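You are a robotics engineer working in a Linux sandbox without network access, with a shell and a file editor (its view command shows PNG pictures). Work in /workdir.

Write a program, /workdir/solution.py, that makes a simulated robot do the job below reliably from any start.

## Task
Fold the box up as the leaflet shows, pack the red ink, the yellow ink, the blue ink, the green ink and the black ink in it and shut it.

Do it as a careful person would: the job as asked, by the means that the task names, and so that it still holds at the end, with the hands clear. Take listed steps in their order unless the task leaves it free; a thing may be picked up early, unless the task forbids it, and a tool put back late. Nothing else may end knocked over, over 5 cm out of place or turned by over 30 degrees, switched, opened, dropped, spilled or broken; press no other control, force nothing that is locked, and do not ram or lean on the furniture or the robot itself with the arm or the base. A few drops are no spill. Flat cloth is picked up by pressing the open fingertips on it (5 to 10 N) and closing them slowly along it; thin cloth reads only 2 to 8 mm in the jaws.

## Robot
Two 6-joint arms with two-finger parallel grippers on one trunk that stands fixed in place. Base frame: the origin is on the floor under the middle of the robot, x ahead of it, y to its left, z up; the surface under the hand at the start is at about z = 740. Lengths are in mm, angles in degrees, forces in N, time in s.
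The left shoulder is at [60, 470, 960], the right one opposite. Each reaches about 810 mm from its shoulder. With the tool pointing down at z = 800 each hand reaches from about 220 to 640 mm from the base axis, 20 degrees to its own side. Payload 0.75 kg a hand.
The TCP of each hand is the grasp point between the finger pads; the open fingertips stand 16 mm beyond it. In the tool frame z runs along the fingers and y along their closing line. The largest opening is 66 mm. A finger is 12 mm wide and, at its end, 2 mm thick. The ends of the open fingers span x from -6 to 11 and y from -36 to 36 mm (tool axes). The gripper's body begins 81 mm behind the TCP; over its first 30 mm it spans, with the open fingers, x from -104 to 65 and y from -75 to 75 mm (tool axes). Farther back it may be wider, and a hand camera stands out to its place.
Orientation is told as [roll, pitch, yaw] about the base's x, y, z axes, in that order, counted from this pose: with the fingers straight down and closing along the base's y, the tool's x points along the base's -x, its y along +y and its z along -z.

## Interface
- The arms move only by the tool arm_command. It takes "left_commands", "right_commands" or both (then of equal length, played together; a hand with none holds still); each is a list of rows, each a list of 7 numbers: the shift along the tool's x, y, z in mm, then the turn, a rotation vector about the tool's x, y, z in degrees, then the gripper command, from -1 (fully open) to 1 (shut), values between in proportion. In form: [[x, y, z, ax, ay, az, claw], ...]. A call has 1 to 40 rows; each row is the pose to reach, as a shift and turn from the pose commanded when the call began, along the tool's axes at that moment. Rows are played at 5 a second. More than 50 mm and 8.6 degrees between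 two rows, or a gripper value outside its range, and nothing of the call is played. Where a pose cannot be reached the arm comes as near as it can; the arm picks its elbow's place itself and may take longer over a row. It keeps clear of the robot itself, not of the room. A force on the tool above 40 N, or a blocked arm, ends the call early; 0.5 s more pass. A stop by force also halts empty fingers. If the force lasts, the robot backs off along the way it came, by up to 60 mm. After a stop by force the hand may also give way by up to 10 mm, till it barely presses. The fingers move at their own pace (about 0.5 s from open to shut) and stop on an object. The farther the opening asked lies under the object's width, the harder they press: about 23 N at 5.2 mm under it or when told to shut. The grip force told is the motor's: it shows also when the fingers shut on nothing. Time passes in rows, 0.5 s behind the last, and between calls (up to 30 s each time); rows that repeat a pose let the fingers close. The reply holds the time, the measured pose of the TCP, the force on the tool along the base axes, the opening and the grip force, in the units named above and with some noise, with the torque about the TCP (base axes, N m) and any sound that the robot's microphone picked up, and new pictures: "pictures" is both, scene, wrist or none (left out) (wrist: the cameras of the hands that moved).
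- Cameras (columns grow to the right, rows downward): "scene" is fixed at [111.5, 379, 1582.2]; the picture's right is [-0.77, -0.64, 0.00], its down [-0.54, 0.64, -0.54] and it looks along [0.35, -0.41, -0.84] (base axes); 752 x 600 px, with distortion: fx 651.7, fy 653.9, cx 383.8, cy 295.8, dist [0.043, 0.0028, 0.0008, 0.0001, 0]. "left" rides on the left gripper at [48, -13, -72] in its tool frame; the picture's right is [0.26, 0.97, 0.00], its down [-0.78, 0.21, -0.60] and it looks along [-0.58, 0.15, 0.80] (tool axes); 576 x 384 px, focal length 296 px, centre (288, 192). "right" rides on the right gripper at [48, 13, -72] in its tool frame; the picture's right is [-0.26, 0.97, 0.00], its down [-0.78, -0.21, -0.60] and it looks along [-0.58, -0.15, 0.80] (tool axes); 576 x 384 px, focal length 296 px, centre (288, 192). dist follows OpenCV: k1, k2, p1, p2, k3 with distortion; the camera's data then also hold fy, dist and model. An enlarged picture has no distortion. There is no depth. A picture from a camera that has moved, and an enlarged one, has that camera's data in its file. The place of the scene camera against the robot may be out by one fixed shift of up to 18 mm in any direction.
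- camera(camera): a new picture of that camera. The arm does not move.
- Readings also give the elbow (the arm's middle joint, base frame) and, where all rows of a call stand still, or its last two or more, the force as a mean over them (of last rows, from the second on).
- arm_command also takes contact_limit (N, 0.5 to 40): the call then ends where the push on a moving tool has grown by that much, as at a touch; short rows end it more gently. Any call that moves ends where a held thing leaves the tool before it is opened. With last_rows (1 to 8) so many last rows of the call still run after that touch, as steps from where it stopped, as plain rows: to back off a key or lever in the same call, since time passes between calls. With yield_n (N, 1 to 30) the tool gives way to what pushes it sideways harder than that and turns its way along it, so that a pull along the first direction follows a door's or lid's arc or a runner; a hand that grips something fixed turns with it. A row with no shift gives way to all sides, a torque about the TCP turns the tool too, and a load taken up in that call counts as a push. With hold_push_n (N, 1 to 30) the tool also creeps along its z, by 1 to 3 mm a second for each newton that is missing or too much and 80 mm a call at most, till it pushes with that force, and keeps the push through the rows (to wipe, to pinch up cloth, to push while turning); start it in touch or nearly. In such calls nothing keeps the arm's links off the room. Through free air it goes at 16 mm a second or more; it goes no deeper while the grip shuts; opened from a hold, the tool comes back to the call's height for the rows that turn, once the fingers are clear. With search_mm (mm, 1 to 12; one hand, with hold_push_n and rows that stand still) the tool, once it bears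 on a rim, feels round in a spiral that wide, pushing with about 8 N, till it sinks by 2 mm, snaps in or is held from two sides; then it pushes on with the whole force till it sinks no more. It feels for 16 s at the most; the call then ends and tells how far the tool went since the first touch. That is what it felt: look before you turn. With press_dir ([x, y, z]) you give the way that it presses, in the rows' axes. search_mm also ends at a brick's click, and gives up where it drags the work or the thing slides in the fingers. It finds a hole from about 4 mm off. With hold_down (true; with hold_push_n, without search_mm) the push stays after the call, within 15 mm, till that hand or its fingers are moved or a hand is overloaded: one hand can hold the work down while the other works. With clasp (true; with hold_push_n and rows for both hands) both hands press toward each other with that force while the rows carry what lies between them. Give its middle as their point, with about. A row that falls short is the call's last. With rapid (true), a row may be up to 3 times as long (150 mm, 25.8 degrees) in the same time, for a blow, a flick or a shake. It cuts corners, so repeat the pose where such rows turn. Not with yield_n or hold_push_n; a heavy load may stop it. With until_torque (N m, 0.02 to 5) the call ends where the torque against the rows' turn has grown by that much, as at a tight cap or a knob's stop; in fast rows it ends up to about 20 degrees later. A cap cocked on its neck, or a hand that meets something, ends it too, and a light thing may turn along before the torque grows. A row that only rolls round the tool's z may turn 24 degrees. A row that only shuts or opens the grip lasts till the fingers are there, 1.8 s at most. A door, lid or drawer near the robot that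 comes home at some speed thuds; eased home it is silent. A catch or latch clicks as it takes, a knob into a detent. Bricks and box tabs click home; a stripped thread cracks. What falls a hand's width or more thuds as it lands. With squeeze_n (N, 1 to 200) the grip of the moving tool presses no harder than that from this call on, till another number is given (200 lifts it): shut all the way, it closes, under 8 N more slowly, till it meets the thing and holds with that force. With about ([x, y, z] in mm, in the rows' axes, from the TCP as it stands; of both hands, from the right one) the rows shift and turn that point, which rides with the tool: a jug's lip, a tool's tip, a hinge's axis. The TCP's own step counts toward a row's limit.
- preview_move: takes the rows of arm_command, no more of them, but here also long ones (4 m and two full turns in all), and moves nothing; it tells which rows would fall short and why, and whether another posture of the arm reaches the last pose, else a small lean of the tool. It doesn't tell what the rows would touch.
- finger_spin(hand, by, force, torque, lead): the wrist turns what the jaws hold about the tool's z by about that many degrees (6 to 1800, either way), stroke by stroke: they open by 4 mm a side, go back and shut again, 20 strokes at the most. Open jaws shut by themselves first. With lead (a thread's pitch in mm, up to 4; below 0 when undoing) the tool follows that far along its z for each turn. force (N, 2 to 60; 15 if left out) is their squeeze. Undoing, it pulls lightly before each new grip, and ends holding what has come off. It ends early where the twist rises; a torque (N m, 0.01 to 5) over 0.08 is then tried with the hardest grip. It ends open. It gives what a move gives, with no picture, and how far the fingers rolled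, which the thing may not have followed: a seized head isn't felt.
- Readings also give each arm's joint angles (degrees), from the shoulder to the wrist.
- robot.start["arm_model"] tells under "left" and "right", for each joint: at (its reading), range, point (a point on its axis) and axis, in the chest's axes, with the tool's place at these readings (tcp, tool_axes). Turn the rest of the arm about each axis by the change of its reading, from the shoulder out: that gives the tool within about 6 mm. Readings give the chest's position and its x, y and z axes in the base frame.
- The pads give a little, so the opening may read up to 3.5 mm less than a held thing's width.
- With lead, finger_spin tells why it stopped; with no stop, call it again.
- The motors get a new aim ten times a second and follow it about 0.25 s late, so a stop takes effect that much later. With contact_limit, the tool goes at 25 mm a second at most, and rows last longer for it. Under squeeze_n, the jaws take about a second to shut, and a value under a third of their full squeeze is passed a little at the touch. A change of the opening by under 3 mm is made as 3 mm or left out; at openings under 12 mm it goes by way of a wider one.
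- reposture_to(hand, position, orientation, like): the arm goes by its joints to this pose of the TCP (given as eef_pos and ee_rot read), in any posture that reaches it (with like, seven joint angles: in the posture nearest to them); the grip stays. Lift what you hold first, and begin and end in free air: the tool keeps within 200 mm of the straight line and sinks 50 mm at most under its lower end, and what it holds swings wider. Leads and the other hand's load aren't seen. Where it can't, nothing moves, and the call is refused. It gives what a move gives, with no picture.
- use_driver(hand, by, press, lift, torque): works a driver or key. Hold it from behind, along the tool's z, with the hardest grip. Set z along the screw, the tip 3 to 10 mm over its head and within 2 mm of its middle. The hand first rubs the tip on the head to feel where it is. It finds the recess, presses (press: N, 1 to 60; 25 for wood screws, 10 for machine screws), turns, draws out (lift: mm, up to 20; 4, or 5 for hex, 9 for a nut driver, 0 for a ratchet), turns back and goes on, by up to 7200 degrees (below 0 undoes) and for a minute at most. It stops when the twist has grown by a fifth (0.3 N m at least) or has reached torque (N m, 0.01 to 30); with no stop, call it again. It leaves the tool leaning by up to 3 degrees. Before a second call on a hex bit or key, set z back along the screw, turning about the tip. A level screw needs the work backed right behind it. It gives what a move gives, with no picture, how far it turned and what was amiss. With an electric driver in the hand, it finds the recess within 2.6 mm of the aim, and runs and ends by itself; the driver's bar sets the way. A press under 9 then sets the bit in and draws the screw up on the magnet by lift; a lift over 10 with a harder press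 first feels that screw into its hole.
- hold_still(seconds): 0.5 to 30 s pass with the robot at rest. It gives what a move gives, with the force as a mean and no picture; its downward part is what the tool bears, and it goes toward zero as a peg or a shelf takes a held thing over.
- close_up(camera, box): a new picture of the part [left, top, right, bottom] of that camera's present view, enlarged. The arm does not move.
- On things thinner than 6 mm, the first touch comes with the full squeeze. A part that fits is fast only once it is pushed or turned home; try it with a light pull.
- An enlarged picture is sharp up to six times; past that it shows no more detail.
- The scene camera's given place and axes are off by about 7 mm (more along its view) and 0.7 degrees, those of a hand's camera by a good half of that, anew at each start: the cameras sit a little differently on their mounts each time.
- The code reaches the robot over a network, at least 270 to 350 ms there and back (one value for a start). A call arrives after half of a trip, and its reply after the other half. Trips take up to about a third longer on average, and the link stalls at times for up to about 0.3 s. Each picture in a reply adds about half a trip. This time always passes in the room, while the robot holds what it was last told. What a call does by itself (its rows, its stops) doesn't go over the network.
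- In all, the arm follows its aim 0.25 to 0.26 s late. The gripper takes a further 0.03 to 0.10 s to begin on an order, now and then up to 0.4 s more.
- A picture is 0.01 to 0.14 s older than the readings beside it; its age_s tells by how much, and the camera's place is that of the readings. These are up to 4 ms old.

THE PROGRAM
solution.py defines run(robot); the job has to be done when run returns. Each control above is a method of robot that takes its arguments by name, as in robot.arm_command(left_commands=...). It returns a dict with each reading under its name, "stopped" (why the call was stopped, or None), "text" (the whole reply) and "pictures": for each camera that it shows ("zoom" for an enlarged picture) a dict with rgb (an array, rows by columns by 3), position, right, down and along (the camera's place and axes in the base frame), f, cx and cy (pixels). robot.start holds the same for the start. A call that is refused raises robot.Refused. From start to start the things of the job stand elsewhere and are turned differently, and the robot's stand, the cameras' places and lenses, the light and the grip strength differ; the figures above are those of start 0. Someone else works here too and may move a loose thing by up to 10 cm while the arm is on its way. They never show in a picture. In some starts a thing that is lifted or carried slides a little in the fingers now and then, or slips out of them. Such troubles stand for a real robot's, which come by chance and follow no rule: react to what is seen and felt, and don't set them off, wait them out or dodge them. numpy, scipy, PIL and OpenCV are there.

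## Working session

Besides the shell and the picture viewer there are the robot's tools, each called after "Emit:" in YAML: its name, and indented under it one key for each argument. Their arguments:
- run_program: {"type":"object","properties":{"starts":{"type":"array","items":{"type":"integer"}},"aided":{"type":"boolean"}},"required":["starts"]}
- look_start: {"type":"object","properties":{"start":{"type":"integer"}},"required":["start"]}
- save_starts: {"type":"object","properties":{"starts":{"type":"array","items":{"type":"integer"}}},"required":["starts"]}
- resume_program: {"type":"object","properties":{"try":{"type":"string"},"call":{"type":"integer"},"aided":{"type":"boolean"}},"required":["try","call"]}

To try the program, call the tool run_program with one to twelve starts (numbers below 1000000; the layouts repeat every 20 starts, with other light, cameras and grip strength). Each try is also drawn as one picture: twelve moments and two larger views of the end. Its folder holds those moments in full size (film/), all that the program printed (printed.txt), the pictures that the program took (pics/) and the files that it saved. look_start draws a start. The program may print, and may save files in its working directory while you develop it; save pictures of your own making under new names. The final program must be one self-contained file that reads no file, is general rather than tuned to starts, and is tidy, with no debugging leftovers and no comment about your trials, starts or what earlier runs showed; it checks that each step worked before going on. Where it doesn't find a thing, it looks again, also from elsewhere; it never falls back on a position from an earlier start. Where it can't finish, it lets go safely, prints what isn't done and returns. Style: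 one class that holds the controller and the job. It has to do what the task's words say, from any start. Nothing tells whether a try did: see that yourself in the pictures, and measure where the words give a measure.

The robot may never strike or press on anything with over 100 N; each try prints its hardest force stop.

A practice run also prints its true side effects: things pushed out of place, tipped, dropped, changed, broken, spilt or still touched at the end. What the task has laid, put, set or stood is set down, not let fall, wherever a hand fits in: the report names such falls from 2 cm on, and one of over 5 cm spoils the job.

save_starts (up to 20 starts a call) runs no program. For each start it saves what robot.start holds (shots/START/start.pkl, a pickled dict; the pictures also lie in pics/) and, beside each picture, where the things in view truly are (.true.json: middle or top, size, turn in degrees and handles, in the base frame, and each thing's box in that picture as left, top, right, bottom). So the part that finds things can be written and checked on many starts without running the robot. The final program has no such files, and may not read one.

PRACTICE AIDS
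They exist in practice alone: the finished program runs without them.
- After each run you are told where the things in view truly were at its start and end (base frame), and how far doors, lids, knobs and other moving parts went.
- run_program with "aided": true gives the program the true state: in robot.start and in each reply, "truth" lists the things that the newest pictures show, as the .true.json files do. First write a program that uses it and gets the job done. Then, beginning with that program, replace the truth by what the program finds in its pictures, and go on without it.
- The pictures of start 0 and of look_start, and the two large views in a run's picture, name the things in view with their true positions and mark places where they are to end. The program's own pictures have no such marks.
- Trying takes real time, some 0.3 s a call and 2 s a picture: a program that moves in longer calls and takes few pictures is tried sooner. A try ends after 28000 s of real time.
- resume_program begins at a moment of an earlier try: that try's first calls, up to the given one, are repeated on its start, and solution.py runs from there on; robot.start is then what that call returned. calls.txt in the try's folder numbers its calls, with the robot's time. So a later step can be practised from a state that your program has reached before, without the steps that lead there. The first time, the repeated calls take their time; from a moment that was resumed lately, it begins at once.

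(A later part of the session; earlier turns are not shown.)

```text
truly, at the start (base frame, mm): box middle [321.0, -247.0, 741.0], turned -179.0 degrees; red ink middle [316.0, -28.0, 750.0], turned 17.0 degrees; box inside top [321.0, -249.0, 743.0], turned -179.0 degrees; yellow ink middle [436.0, -38.0, 750.0], turned 168.0 degrees; blue ink middle [494.0, 78.0, 750.0], turned 151.0 degrees; green ink middle [304.0, 57.0, 750.0], turned -156.0 degrees; black ink middle [544.0, -52.0, 750.0], turned 92.0 degrees; box left side middle [437.0, -246.0, 741.0], turned to 0.0 degrees (shut 90.0, open 0.0); box back wall middle [322.0, -343.0, 741.0], turned to -0.0 degrees (shut 90.0, open 0.0); box left back ear middle [438.0, -341.0, 741.0], turned to 0.0 degrees (shut 90.0, open 0.0); box front wall middle [320.0, -151.0, 741.0], turned to -0.0 degrees (shut 90.0, open 0.0); box left front ear middle [435.0, -148.0, 741.0], turned to -0.0 degrees (shut 90.0, open 0.0); box wall top middle [320.0, -124.0, 741.0], turned to -0.0 degrees (shut 90.0, open 0.0); box right side middle [205.0, -249.0, 741.0], turned to 0.0 degrees (shut 90.0, open 0.0); box inner wall middle [319.0, -97.0, 741.0], turned to 0.0 degrees (shut 90.0, open 0.0); box lid middle [323.0, -433.0, 741.0], turned to -0.0 degrees (shut 90.0, open 0.0)
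truly, at the end (base frame, mm): box middle [363.0, -77.0, 741.0], turned -180.0 degrees; red ink middle [363.0, 113.0, 750.0], turned 28.0 degrees; box inside top [363.0, -79.0, 743.0], turned -180.0 degrees; yellow ink middle [428.0, 103.0, 750.0], turned 177.0 degrees; blue ink middle [494.0, 78.0, 750.0], turned 151.0 degrees; green ink middle [304.0, 57.0, 750.0], turned -156.0 degrees; black ink middle [550.0, 17.0, 750.0], turned 116.0 degrees; box front wall middle [362.0, -5.0, 766.0], turned to 89.5 degrees (shut 90.0, open 0.0); box inner wall middle [362.0, -12.0, 767.0], turned to 98.2 degrees (shut 90.0, open 0.0); box wall top middle [362.0, -9.0, 790.0], turned to 80.8 degrees (shut 90.0, open 0.0); box right front ear middle [300.0, -9.0, 766.0], turned to 89.6 degrees (shut 90.0, open 0.0); box left side middle [455.0, -77.0, 766.0], turned to 88.9 degrees (shut 90.0, open 0.0); box right side middle [271.0, -78.0, 766.0], turned to 88.9 degrees (shut 90.0, open 0.0); box left back ear middle [429.0, -147.0, 766.0], turned to 84.7 degrees (shut 90.0, open 0.0); box lid flap middle [365.0, -301.0, 852.0], turned to 72.0 degrees (shut 90.0, open 0.0); box right back ear middle [298.0, -149.0, 766.0], turned to 83.4 degrees (shut 90.0, open 0.0)
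truly, parts that move: box left side turns from 90 (shut) to 0 (open) degrees: 0 at the start, 0 to 136.8 on the way, 88.9 at the end; box back wall turns from 90 (shut) to 0 (open) degrees: -0 at the start, -0.6 to 30.6 on the way, 30.2 at the end; box left back ear turns from 90 (shut) to 0 (open) degrees: 0 at the start, -5.3 to 143.4 on the way, 84.7 at the end; box front wall turns from 90 (shut) to 0 (open) degrees: -0 at the start, -0.2 to 94.5 on the way, 89.5 at the end; box left front ear turns from 90 (shut) to 0 (open) degrees: -0 at the start, -5.3 to 140.9 on the way, 89.6 at the end; box wall top turns from 90 (shut) to 0 (open) degrees: -0 at the start, -1.4 to 97.7 on the way, 80.8 at the end; box right side turns from 90 (shut) to 0 (open) degrees: 0 at the start, 0 to 136.1 on the way, 88.9 at the end; box inner wall turns from 90 (shut) to 0 (open) degrees: 0 at the start, -1 to 109.4 on the way, 98.2 at the end
 11  5]  d(1 -1 -0) 
   535 top [ 3  2 90] F [16  9  1] fw=82 ffe=88 wt=10 iw=6 d(-0 0 -1) 
   541 see q0.88 (348 -186 180) fw:50 e(0 -0 -0)  | fw=46 ffe=83 wt=5 iw=2
== 541 t1068 roll the front wall in till it clicks
   550 see q0.86 (340 -97 179)  e(-1 -1 0)  | fw=42
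   552 bent [ 48 -58  52] F [  7 -16  17] fs=79 fw=94 wt=55 iw=17 nfe=115 d(1 1 -0) op41/0
   554 eased [  48 -139   63] F [-6  8 -4] fw=53 wt=33 iw=6 nfe=83 d(1 1 -0) op35/0
   555 rolled [ 48 -71  22] F [ 5 -7  8] fs=90 fw=89 wt=98 ns=90 iw=54 nfe=90 d(1 1 -0) op40/1
   559 pinched [ 48 -69  10] F [ 2 -4 -2] ffe=90 wt=71 iw=109 d(-1 4 1) op9/17
   561 wiped 10 [ 49 -70   5] F [-3 12 17] wt=79 iw=102 d(-1 2 -0) op9/16
   ! 562 ['heard: click, click']
   563 wiped 16 [ 49 -70   5] F [ 3 -1 22]  d(-1 2 -0) op9/16
   573 see q0.88 (341 -98 179) fw:92 e(0 -3 0)  | iw=99
== 573 t1134 raise the back wall
   580 see q0.89 (342 -98 179)  e(-0 -3 0)  | 
   585 see q0.89 (341 -99 179)  e(0 -1 0)  | 
   589 see q0.92 (363 -82 180)  e(0 0 -0)  | 
   594 under [  2 272  39] F [-7  0 -8]  d(-2 -8 0) op0/26
   596 100 [  3  44 195] F [ 8  9 -2] lid=12 flap=3 d(-2 -4 0) op0/26
   601 VISION q0.93 (365 -78 181) bw:45 e(1 -1 1) bw+46 lid-13 | 
== 601 t1186 fold the near wing in
   606 VISION q0.93 (366 -78 181)  e(1 -1 1) bw+44 lid-12 | 
   608 gripped [107 179 105] F [3 2 4] lid=0 d(-1 1 -1) op2/33
   609 top [ 72 176 109] F [14  7  2] lid=-8 flap=-12 nW=143 d(-3 0 0) op4/33
   615 VISION q0.92 (368 -78 181) bw:45 nW:85 e(1 1 -0) bw+45 | flap=-1 nW=86
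== 615 t1227 fold the far wing in
   620 VISION q0.95 (368 -79 181)  e(0 1 -0) bw+46 | 
   622 gripped [-109  181  102] F [2 2 5] lid=-1 d(-0 -1 0) op2/33
   623 top [-68 142 134] F [-12  -2  -1] flap=-31 fW=147 d(-0 -1 0) op3/33
   629 VISION q0.94 (367 -78 181) bw:45 fW:87 e(0 -1 0) bw+46 | lid=-10 flap=-10 fW=88
== 629 t1271 fold the flap
   634 VISION q0.95 (367 -78 181)  e(1 -1 0) bw+44 | 
   636 gripped [ -2 223 136] F [1 2 5] lid=-1 flap=-1 d(-1 1 -0) op2/33
   637 top [ -6 231  66] F [5 9 4] flap=124 d(0 1 -1) op2/33
   643 VISION q0.96 (366 -79 181) bw:31 flap:73 e(0 0 1) bw+31 | flap=72
== 643 t1309 pack the red ink
   653 see q0.90 (365 -78 181)  e(1 -2 1)  | bw=30
   653 carry red left 8.2 [378.4  50.  747.1] [ 323.5 -106.9  750.1] [ 0.2 -0.3 -0.9]
   657 inks red[381  48]e2 yellow[434 101]e3
   659 took [ -15 -129    5] F [ 2 -3  3]  d(-1 2 -1) op0/26
Trying to pack the red ink: the red ink was missed
== 659 t1339 find the box again
END t1339 659

start 16: the program ran to its end; ended at 628 s after 286 calls; force stops 1, the hardest at 42 N; side effects: none; picture: runs/052_start16/film.png
truly, at the start (base frame, mm): box middle [379.0, -236.0, 741.0], turned -158.0 degrees; red ink middle [466.0, 114.0, 750.0], turned -22.0 degrees; box inside top [379.0, -237.0, 743.0], turned -158.0 degrees; yellow ink middle [533.0, 113.0, 750.0], turned 91.0 degrees; blue ink middle [560.0, -121.0, 750.0], turned 25.0 degrees; green ink middle [424.0, -10.0, 750.0], turned 82.0 degrees; black ink middle [349.0, 105.0, 750.0], turned 144.0 degrees; box back wall middle [414.0, -325.0, 741.0], turned to -0.0 degrees (shut 90.0, open 0.0); box left back ear middle [521.0, -282.0, 741.0], turned to 0.0 degrees (shut 90.0, open 0.0); box left side middle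 [486.0, -193.0, 741.0], turned to 0.0 degrees (shut 90.0, open 0.0); box lid middle [448.0, -409.0, 741.0], turned to -0.0 degrees (shut 90.0, open 0.0); box left lid wing middle [546.0, -373.0, 741.0], turned to 0.0 degrees (shut 90.0, open 0.0); box right back ear middle [307.0, -367.0, 741.0], turned to 0.0 degrees (shut 90.0, open 0.0); box front wall middle [343.0, -147.0, 741.0], turned to -0.0 degrees (shut 90.0, open 0.0); box right side middle [271.0, -278.0, 741.0], turned to 0.0 degrees (shut 90.0, open 0.0); box left front ear middle [450.0, -103.0, 741.0], turned to -0.0 degrees (shut 90.0, open 0.0)
truly, at the end (base frame, mm): box middle [409.0, -186.0, 742.0], turned 179.0 degrees; red ink middle [466.0, 114.0, 750.0], turned -22.0 degrees; box inside top [409.0, -188.0, 743.0], turned 179.0 degrees; yellow ink middle [533.0, 113.0, 750.0], turned 91.0 degrees; blue ink middle [554.0, -20.0, 750.0], turned 30.0 degrees; green ink middle [425.0, 37.0, 750.0], turned 85.0 degrees; black ink middle [349.0, 105.0, 750.0], turned 144.0 degrees; box right lid wing middle [299.0, -373.0, 742.0], turned to 0.3 degrees (shut 90.0, open 0.0); box lid flap middle [402.0, -458.0, 742.0], turned to 0.4 degrees (shut 90.0, open 0.0); box lid middle [404.0, -372.0, 741.0], turned to 0.0 degrees (shut 90.0, open 0.0); box right back ear middle [291.0, -279.0, 742.0], turned to 0.2 degrees (shut 90.0, open 0.0); box back wall middle [406.0, -282.0, 742.0], turned to -0.0 degrees (shut 90.0, open 0.0); box left lid wing middle [509.0, -378.0, 742.0], turned to 1.0 degrees (shut 90.0, open 0.0); box left back ear middle [502.0, -284.0, 765.0], turned to -0.9 degrees (shut 90.0, open 0.0); box right side middle [293.0, -184.0, 742.0], turned to 0.3 degrees (shut 90.0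, open 0.0); box left side middle [504.0, -188.0, 765.0], turned to 80.2 degrees (shut 90.0, open 0.0)
truly, parts that move: box back wall turns from 90 (shut) to 0 (open) degrees: -0 at the start, -0.1 to -0 on the way, -0 at the end; box left back ear turns from 90 (shut) to 0 (open) degrees: 0 at the start, -5 to 0.2 on the way, -0.9 at the end; box left side turns from 90 (shut) to 0 (open) degrees: 0 at the start, 0 to 136.7 on the way, 80.2 at the end; box lid turns from 90 (shut) to 0 (open) degrees: -0 at the start, -0 to 0.2 on the way, 0 at the end; box left lid wing turns from 90 (shut) to 0 (open) degrees: 0 at the start, 0 to 1.5 on the way, 1 at the end; box right back ear turns from 90 (shut) to 0 (open) degrees: 0 at the start, 0 to 0.2 on the way, 0.2 at the end; box front wall turns from 90 (shut) to 0 (open) degrees: -0 at the start, -0 to 0.4 on the way, 0.2 at the end; box right side turns from 90 (shut) to 0 (open) degrees: 0 at the start, 0 to 0.4 on the way, 0.3 at the end
 (right hand): the force on the tool passed its limit at 42 N (the readings are from after the stop); the commanded pose is now the measured one
== 169 t340 find the box again
   187 see q0.79 (419 -177 180) fs:80 e(2 1 1)  | 
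   189 inks blue[563  -8]e3 green[434  48]e4 black[357 115]e5
== 189 t379 stand the near side up
   196 see q0.86 (419 -176 180)  e(2 -1 1)  | 
   204 see q0.90 (420 -176 180)  e(1 -1 1)  | 
   205 down [56  0  9] F [13 10 35]  d(-1 1 -1) 
   206 in [39 -3 24] F [ 4  3 -1]  d(-1 2 -1) 
   207 pried [32 -4 45] F [ 2  1 -7]  d(-1 2 -1) 
   209 popped [54 -4 24] F [-4 -3  1]  d(-1 2 -1) 
   210 under [40 -2 24] F [6 6 3]  d(-1 2 -1) 
   211 top [-25   0  34] F [7 5 3]  d(-1 2 -1) 
   217 see q0.94 (420 -177 180) ns:-1 e(1 -1 1)  | 
== 217 t448 stand the near side up
   223 see q0.86 (420 -176 180)  e(1 -1 1)  | 
   224 down [56 -2 13] F [1 1 6]  d(-1 0 -1) 
   225 in [38 -4 29] F [ 4  4 -1]  d(-1 0 -1) 
   226 pried [32 -2 50] F [ 1 -1 -6]  d(-1 0 -1) 
   228 popped [57  0 26] F [-2 -3 -6]  d(-1 0 -1) 
   229 under [41 -2 28] F [5 5 2]  d(-2 0 -1) 
   230 top [-23   1  39] F [7 6 2]  d(-2 0 -1) 
   236 see q0.93 (420 -176 180) ns:1 e(2 0 1)  | 
== 236 t498 stand the near side up
   242 see q0.86 (420 -176 180)  e(2 -0 1)  | 
   243 down [57 -2 13] F [1 1 4]  d(-2 0 -1) 
   244 in [40 -2 28] F [2 2 0]  d(-2 0 -1) 
   245 pried [34 -3 51] F [ 2  2 -7]  d(-2 0 -1) 
   247 popped [57 -2 25] F [-5 -5 -6]  d(-2 0 -1) 
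   248 under [42 -1 28] F [6 4 3]  d(-2 0 -1) 
   249 top [-22   2  39] F [7 4 3]  d(-2 0 -1) 
   255 see q0.94 (420 -176 180) ns:1 e(2 0 1)  | 
== 255 t548 stand the near side up
   261 see q0.86 (420 -176 180)  e(1 -0 1)  | 
   262 down [57 -1 13] F [2 1 4]  d(-1 0 -1) 
   263 in [39 -2 29] F [ 4  3 -1]  d(-1 0 -1) 
   264 pried [33 -2 50] F [ 2  2 -7]  d(-1 0 -1) 
   266 popped [55 -2 25] F [-5 -5 -6]  d(-1 0 -1) 
   267 under [39 -2 29] F [7 6 2]  d(-1 0 -1) 
   268 top [-22   3  39] F [7 6 3]  d(-1 0 -1) 
   274 see q0.93 (420 -176 180) ns:1 e(2 0 1)  | 
Stopped: could not stand the near side up. Not done: stand the near side up; fold the near back ear in; fold the near front ear in; straighten the near side; fold the far front ear in; fold the far back ear in; raise the front wall; roll the front wall in till it clicks; raise the back wall; fold the near wing in; fold the far wing in; fold the flap; pack the red ink; pack the yellow ink; pack the blue ink; pack the green ink; pack the black ink; shut the lid.
END t628 286
```

```bash
cd /workdir; ls; wc -l dev/parts/*; cat dev/harness.py
```

```text
all.png
cmp
dev
geo.py
pics
pr
runs
shots
solution.py
start0
v.png
v2.png
  177 dev/parts/00_head.py
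  111 dev/parts/05_blank.py
  244 dev/parts/10_arm.py
   77 dev/parts/20_cam.py
  146 dev/parts/30_calib.py
  134 dev/parts/40_track.py
   99 dev/parts/45_inks.py
  112 dev/parts/50_hold.py
  165 dev/parts/60_fold.py
  103 dev/parts/65_lid.py
  136 dev/parts/70_pack.py
  101 dev/parts/75_shut.py
   90 dev/parts/90_job.py
 1695 total


import pickle, traceback, time, os
np.set_printoptions(precision=1, suppress=True, linewidth=250)
NAMES = {'box front wall': 'front wall', 'box wall top': 'wall top', 'box inner wall': 'inner wall', 'box back wall': 'back wall', 'box lid': 'lid', 'box lid flap': 'flap'}
for a, b in (('right', 'near'), ('left', 'far')):
    NAMES.update({f'box {a} side': f'{b} side', f'box {a} front ear': f'{b} front ear', f'box {a} back ear': f'{b} back ear', f'box {a} lid wing': f'{b} wing'})
SHORT = {n: ''.join(w[0] for w in n.split()) for n in CREASES}; SHORT.update({'lid': 'lid', 'flap': 'flap', 'near wing': 'nW', 'far wing': 'fW'})
class Spy:
    def __init__(s, robot, n0=0):
        s._r = robot; s.start = robot.start; s.Refused = robot.Refused; s.n = n0; s.log = []; s.fits = []; s.truth = {}; s.tag = ''; s.job = None; s.shown = {}; s.npic = 0
        s.note('start', {}, robot.start)
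    def note(s, name, kw, r):
        for t in r.get('truth', []) or []: s.truth[t['name']] = dict(t, n=s.n)
        if name != 'start':
            for c, p in (r.get('pictures') or {}).items(): p['index'] = s.npic; p['n'] = s.n; s.npic += 1
        e = {k: v for k, v in r.items() if k != 'text'}; e['pictures'] = {c: {k: v for k, v in p.items() if k != 'rgb'} for c, p in (r.get('pictures') or {}).items()}
        extra = [l[:110] for l in r['text'].split('\n') if l and not l.startswith(('time_s', 'left_', 'right_', 'chest', 'left joints', 'right joints')) and 'times; it has' not in l and not l.startswith('stops so far')]
        if extra and name not in ('start', 'camera', 'close_up'): print('   !', s.n, extra)
        e.update(tag=s.tag, call=name, n=s.n, extra=extra)
        j = s.job
        if j is not None: e.update(state=pickle.dumps({k: v for k, v in j.__dict__.items() if k not in ('robot', 'bare', 'reading', 'scene') and not callable(v)}))
        s.log.append(e)
    def __getattr__(s, name):
        f = getattr(s._r, name)
        def call(**kw):
            r = f(**kw); s.n += 1; s.note(name, kw, r); return r
        return call
class Dev(InkBoxPacker):
    dry = False; fix = np.eye(4)
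    def ck(s, name=None):
        if s.dry: return
        d = {k: v for k, v in s.__dict__.items() if k != 'robot' and not callable(v)}; d['reading'] = {k: v for k, v in s.reading.items() if k != 'pictures'}
        d['bare'] = np.packbits(s.bare)
        pickle.dump((s.robot.n, d, s.robot.truth), open(f'ck_{name or s.robot.n}.pkl', 'wb'))
    def begin(s, what):
        s.robot.tag = what; s.ck(); print('==', s.robot.n, 't%.0f' % s.reading['time_s'], what)
        s.robot.troubles = getattr(s.robot.job, '_tr', 0) + (what == 'find the box again'); s._tr = s.robot.troubles
        if STOP and what.startswith(STOP) or s._tr > MAXTR or s.reading['time_s'] > MAXT: raise KeyboardInterrupt
    def log(s, *a):
        print('  ', s.robot.n, *a)
    def true_box(s):
        b = s.robot.truth['box']; return s.fix @ pose(turn(2, b['yaw']), [*b['centre'][:2], 740])
    def true_angles(s): return {NAMES[k]: t['now'] for k, t in s.robot.truth.items() if k in NAMES}
    def ang(s):
        out = []
        for n, a in s.true_angles().items():
            if abs(a - s.robot.shown.get(n, 0)) >= 2.5: out.append(f"{SHORT[n]}={a:.0f}"); s.robot.shown[n] = a
        return ' '.join(out)
    def trace(s, hand, note, frame=np.eye(4), attitude=np.eye(4)):
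        if s.dry: return
        aided = 'box' in s.robot.truth
        B = s.true_box() if aided else s.box; W = inverse(frame) @ inverse(B) @ s.where(hand) @ inverse(attitude); d = inverse(s.box) @ B
        print('  ', s.robot.n, note, W[:3, 3].round().astype(int), 'F', ((B @ frame)[:3, :3].T @ s.reading[hand + '_force']).round().astype(int), s.ang(), 'd(%.0f %.0f %.0f)' % (d[0, 3], d[1, 3], yaw_of(d)),
              'op%.0f/%.0f' % (s.reading[hand + '_opening'], s.reading[hand + '_finger_force']) if s.opening[hand] < 65 else '')
    def fit_box(s, views, box, angles, creases):
        out = InkBoxPacker.fit_box(s, views, box, angles, creases)
        if not getattr(s, 'noted', False):
            s.robot.fits.append(dict(n=s.robot.n, tag=s.robot.tag, views=[{k: v for k, v in w.items() if k not in ('rgb', 'level', 'clues')} for w in views], box=box, angles=dict(angles), creases=creases,
                set_creases=set(s.set_creases), out=out, truth=(s.true_box(), s.true_angles()) if 'box' in s.robot.truth else None))
        s.noted = True
        return out
    def log_box(s, box, angles, share, names):
        s.noted = False; text = ' '.join(f"{SHORT[n]}:{angles.get(n, 0):.0f}" for n in names); bad = False
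        if 'box' in s.robot.truth:
            d = inverse(s.true_box()) @ box; A = s.true_angles(); bad = np.linalg.norm(d[:2, 3]) > 5 or abs(yaw_of(d)) > 2.5
            wrong = {n: angles.get(n, 0) - a for n, a in A.items() if abs(angles.get(n, 0) - a) > (5 if n in names or n == 'back wall' else 10)}
            bad |= any(abs(e) > 12 for e in wrong.values())
            text += ' e(%.0f %.0f %.0f) ' % (d[0, 3], d[1, 3], yaw_of(d)) + ' '.join(f"{SHORT[n]}{e:+.0f}" for n, e in wrong.items()) + ' | ' + s.ang() + (' tilt %d' % s.robot.truth['box']['tilt'] if s.robot.truth['box']['tilt'] else '')
        print('  ', s.robot.n, 'VISION' if bad else 'see', 'q%.2f' % share, '(%.0f %.0f %.0f)' % (box[0, 3], box[1, 3], yaw_of(box) % 360), text)
    def calibrate(s):
        InkBoxPacker.calibrate(s); s.noted = False
        if 'box' in s.robot.truth: s.fix = shift(*(s.box[:3, 3] - s.true_box()[:3, 3])); print('fix', s.fix[:3, 3], 'yaw %.1f' % yaw_of(inverse(s.true_box()) @ s.box))
    def note_inks(s, views):
        seen = InkBoxPacker.note_inks(s, views); T = s.robot.truth
        print('  ', s.robot.n, 'inks', ' '.join(c + str(s.inks[c][:2].round().astype(int)) + ('e%.0f' % np.linalg.norm((s.inks[c] - apply(s.fix, T[c + ' ink']['centre']))[:2]) if c + ' ink' in T else '') for c in INKS if c in seen))
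        return seen
def revive(robot, blob):
    n, d, truth = pickle.loads(blob)
    spy = Spy(robot, n); job = Dev.__new__(Dev); job.__dict__.update(d); job.robot = spy; spy.truth = dict(truth, **spy.truth)
    job.bare = np.unpackbits(job.bare)[:TABLE_MAP[..., 0].size].reshape(TABLE_MAP.shape[:2])
    return job
def run(robot):
    job = revive(robot, RESUME) if RESUME else Dev(Spy(robot))
    job.robot.job = job; job._tr = 0
    try: experiment(job)
    except KeyboardInterrupt: pass
    except Exception: print(traceback.format_exc()[-1500:])
    finally:
        pickle.dump((job.robot.log, job.robot.fits), open('log.pkl', 'wb')); job.ck('end'); print('END t%.0f' % job.reading['time_s'], job.robot.n)
STOP = None; MAXTR = 4; MAXT = 2200
def experiment(s):
    if RESUME: s.work = s.carry_on
    s.run()
```

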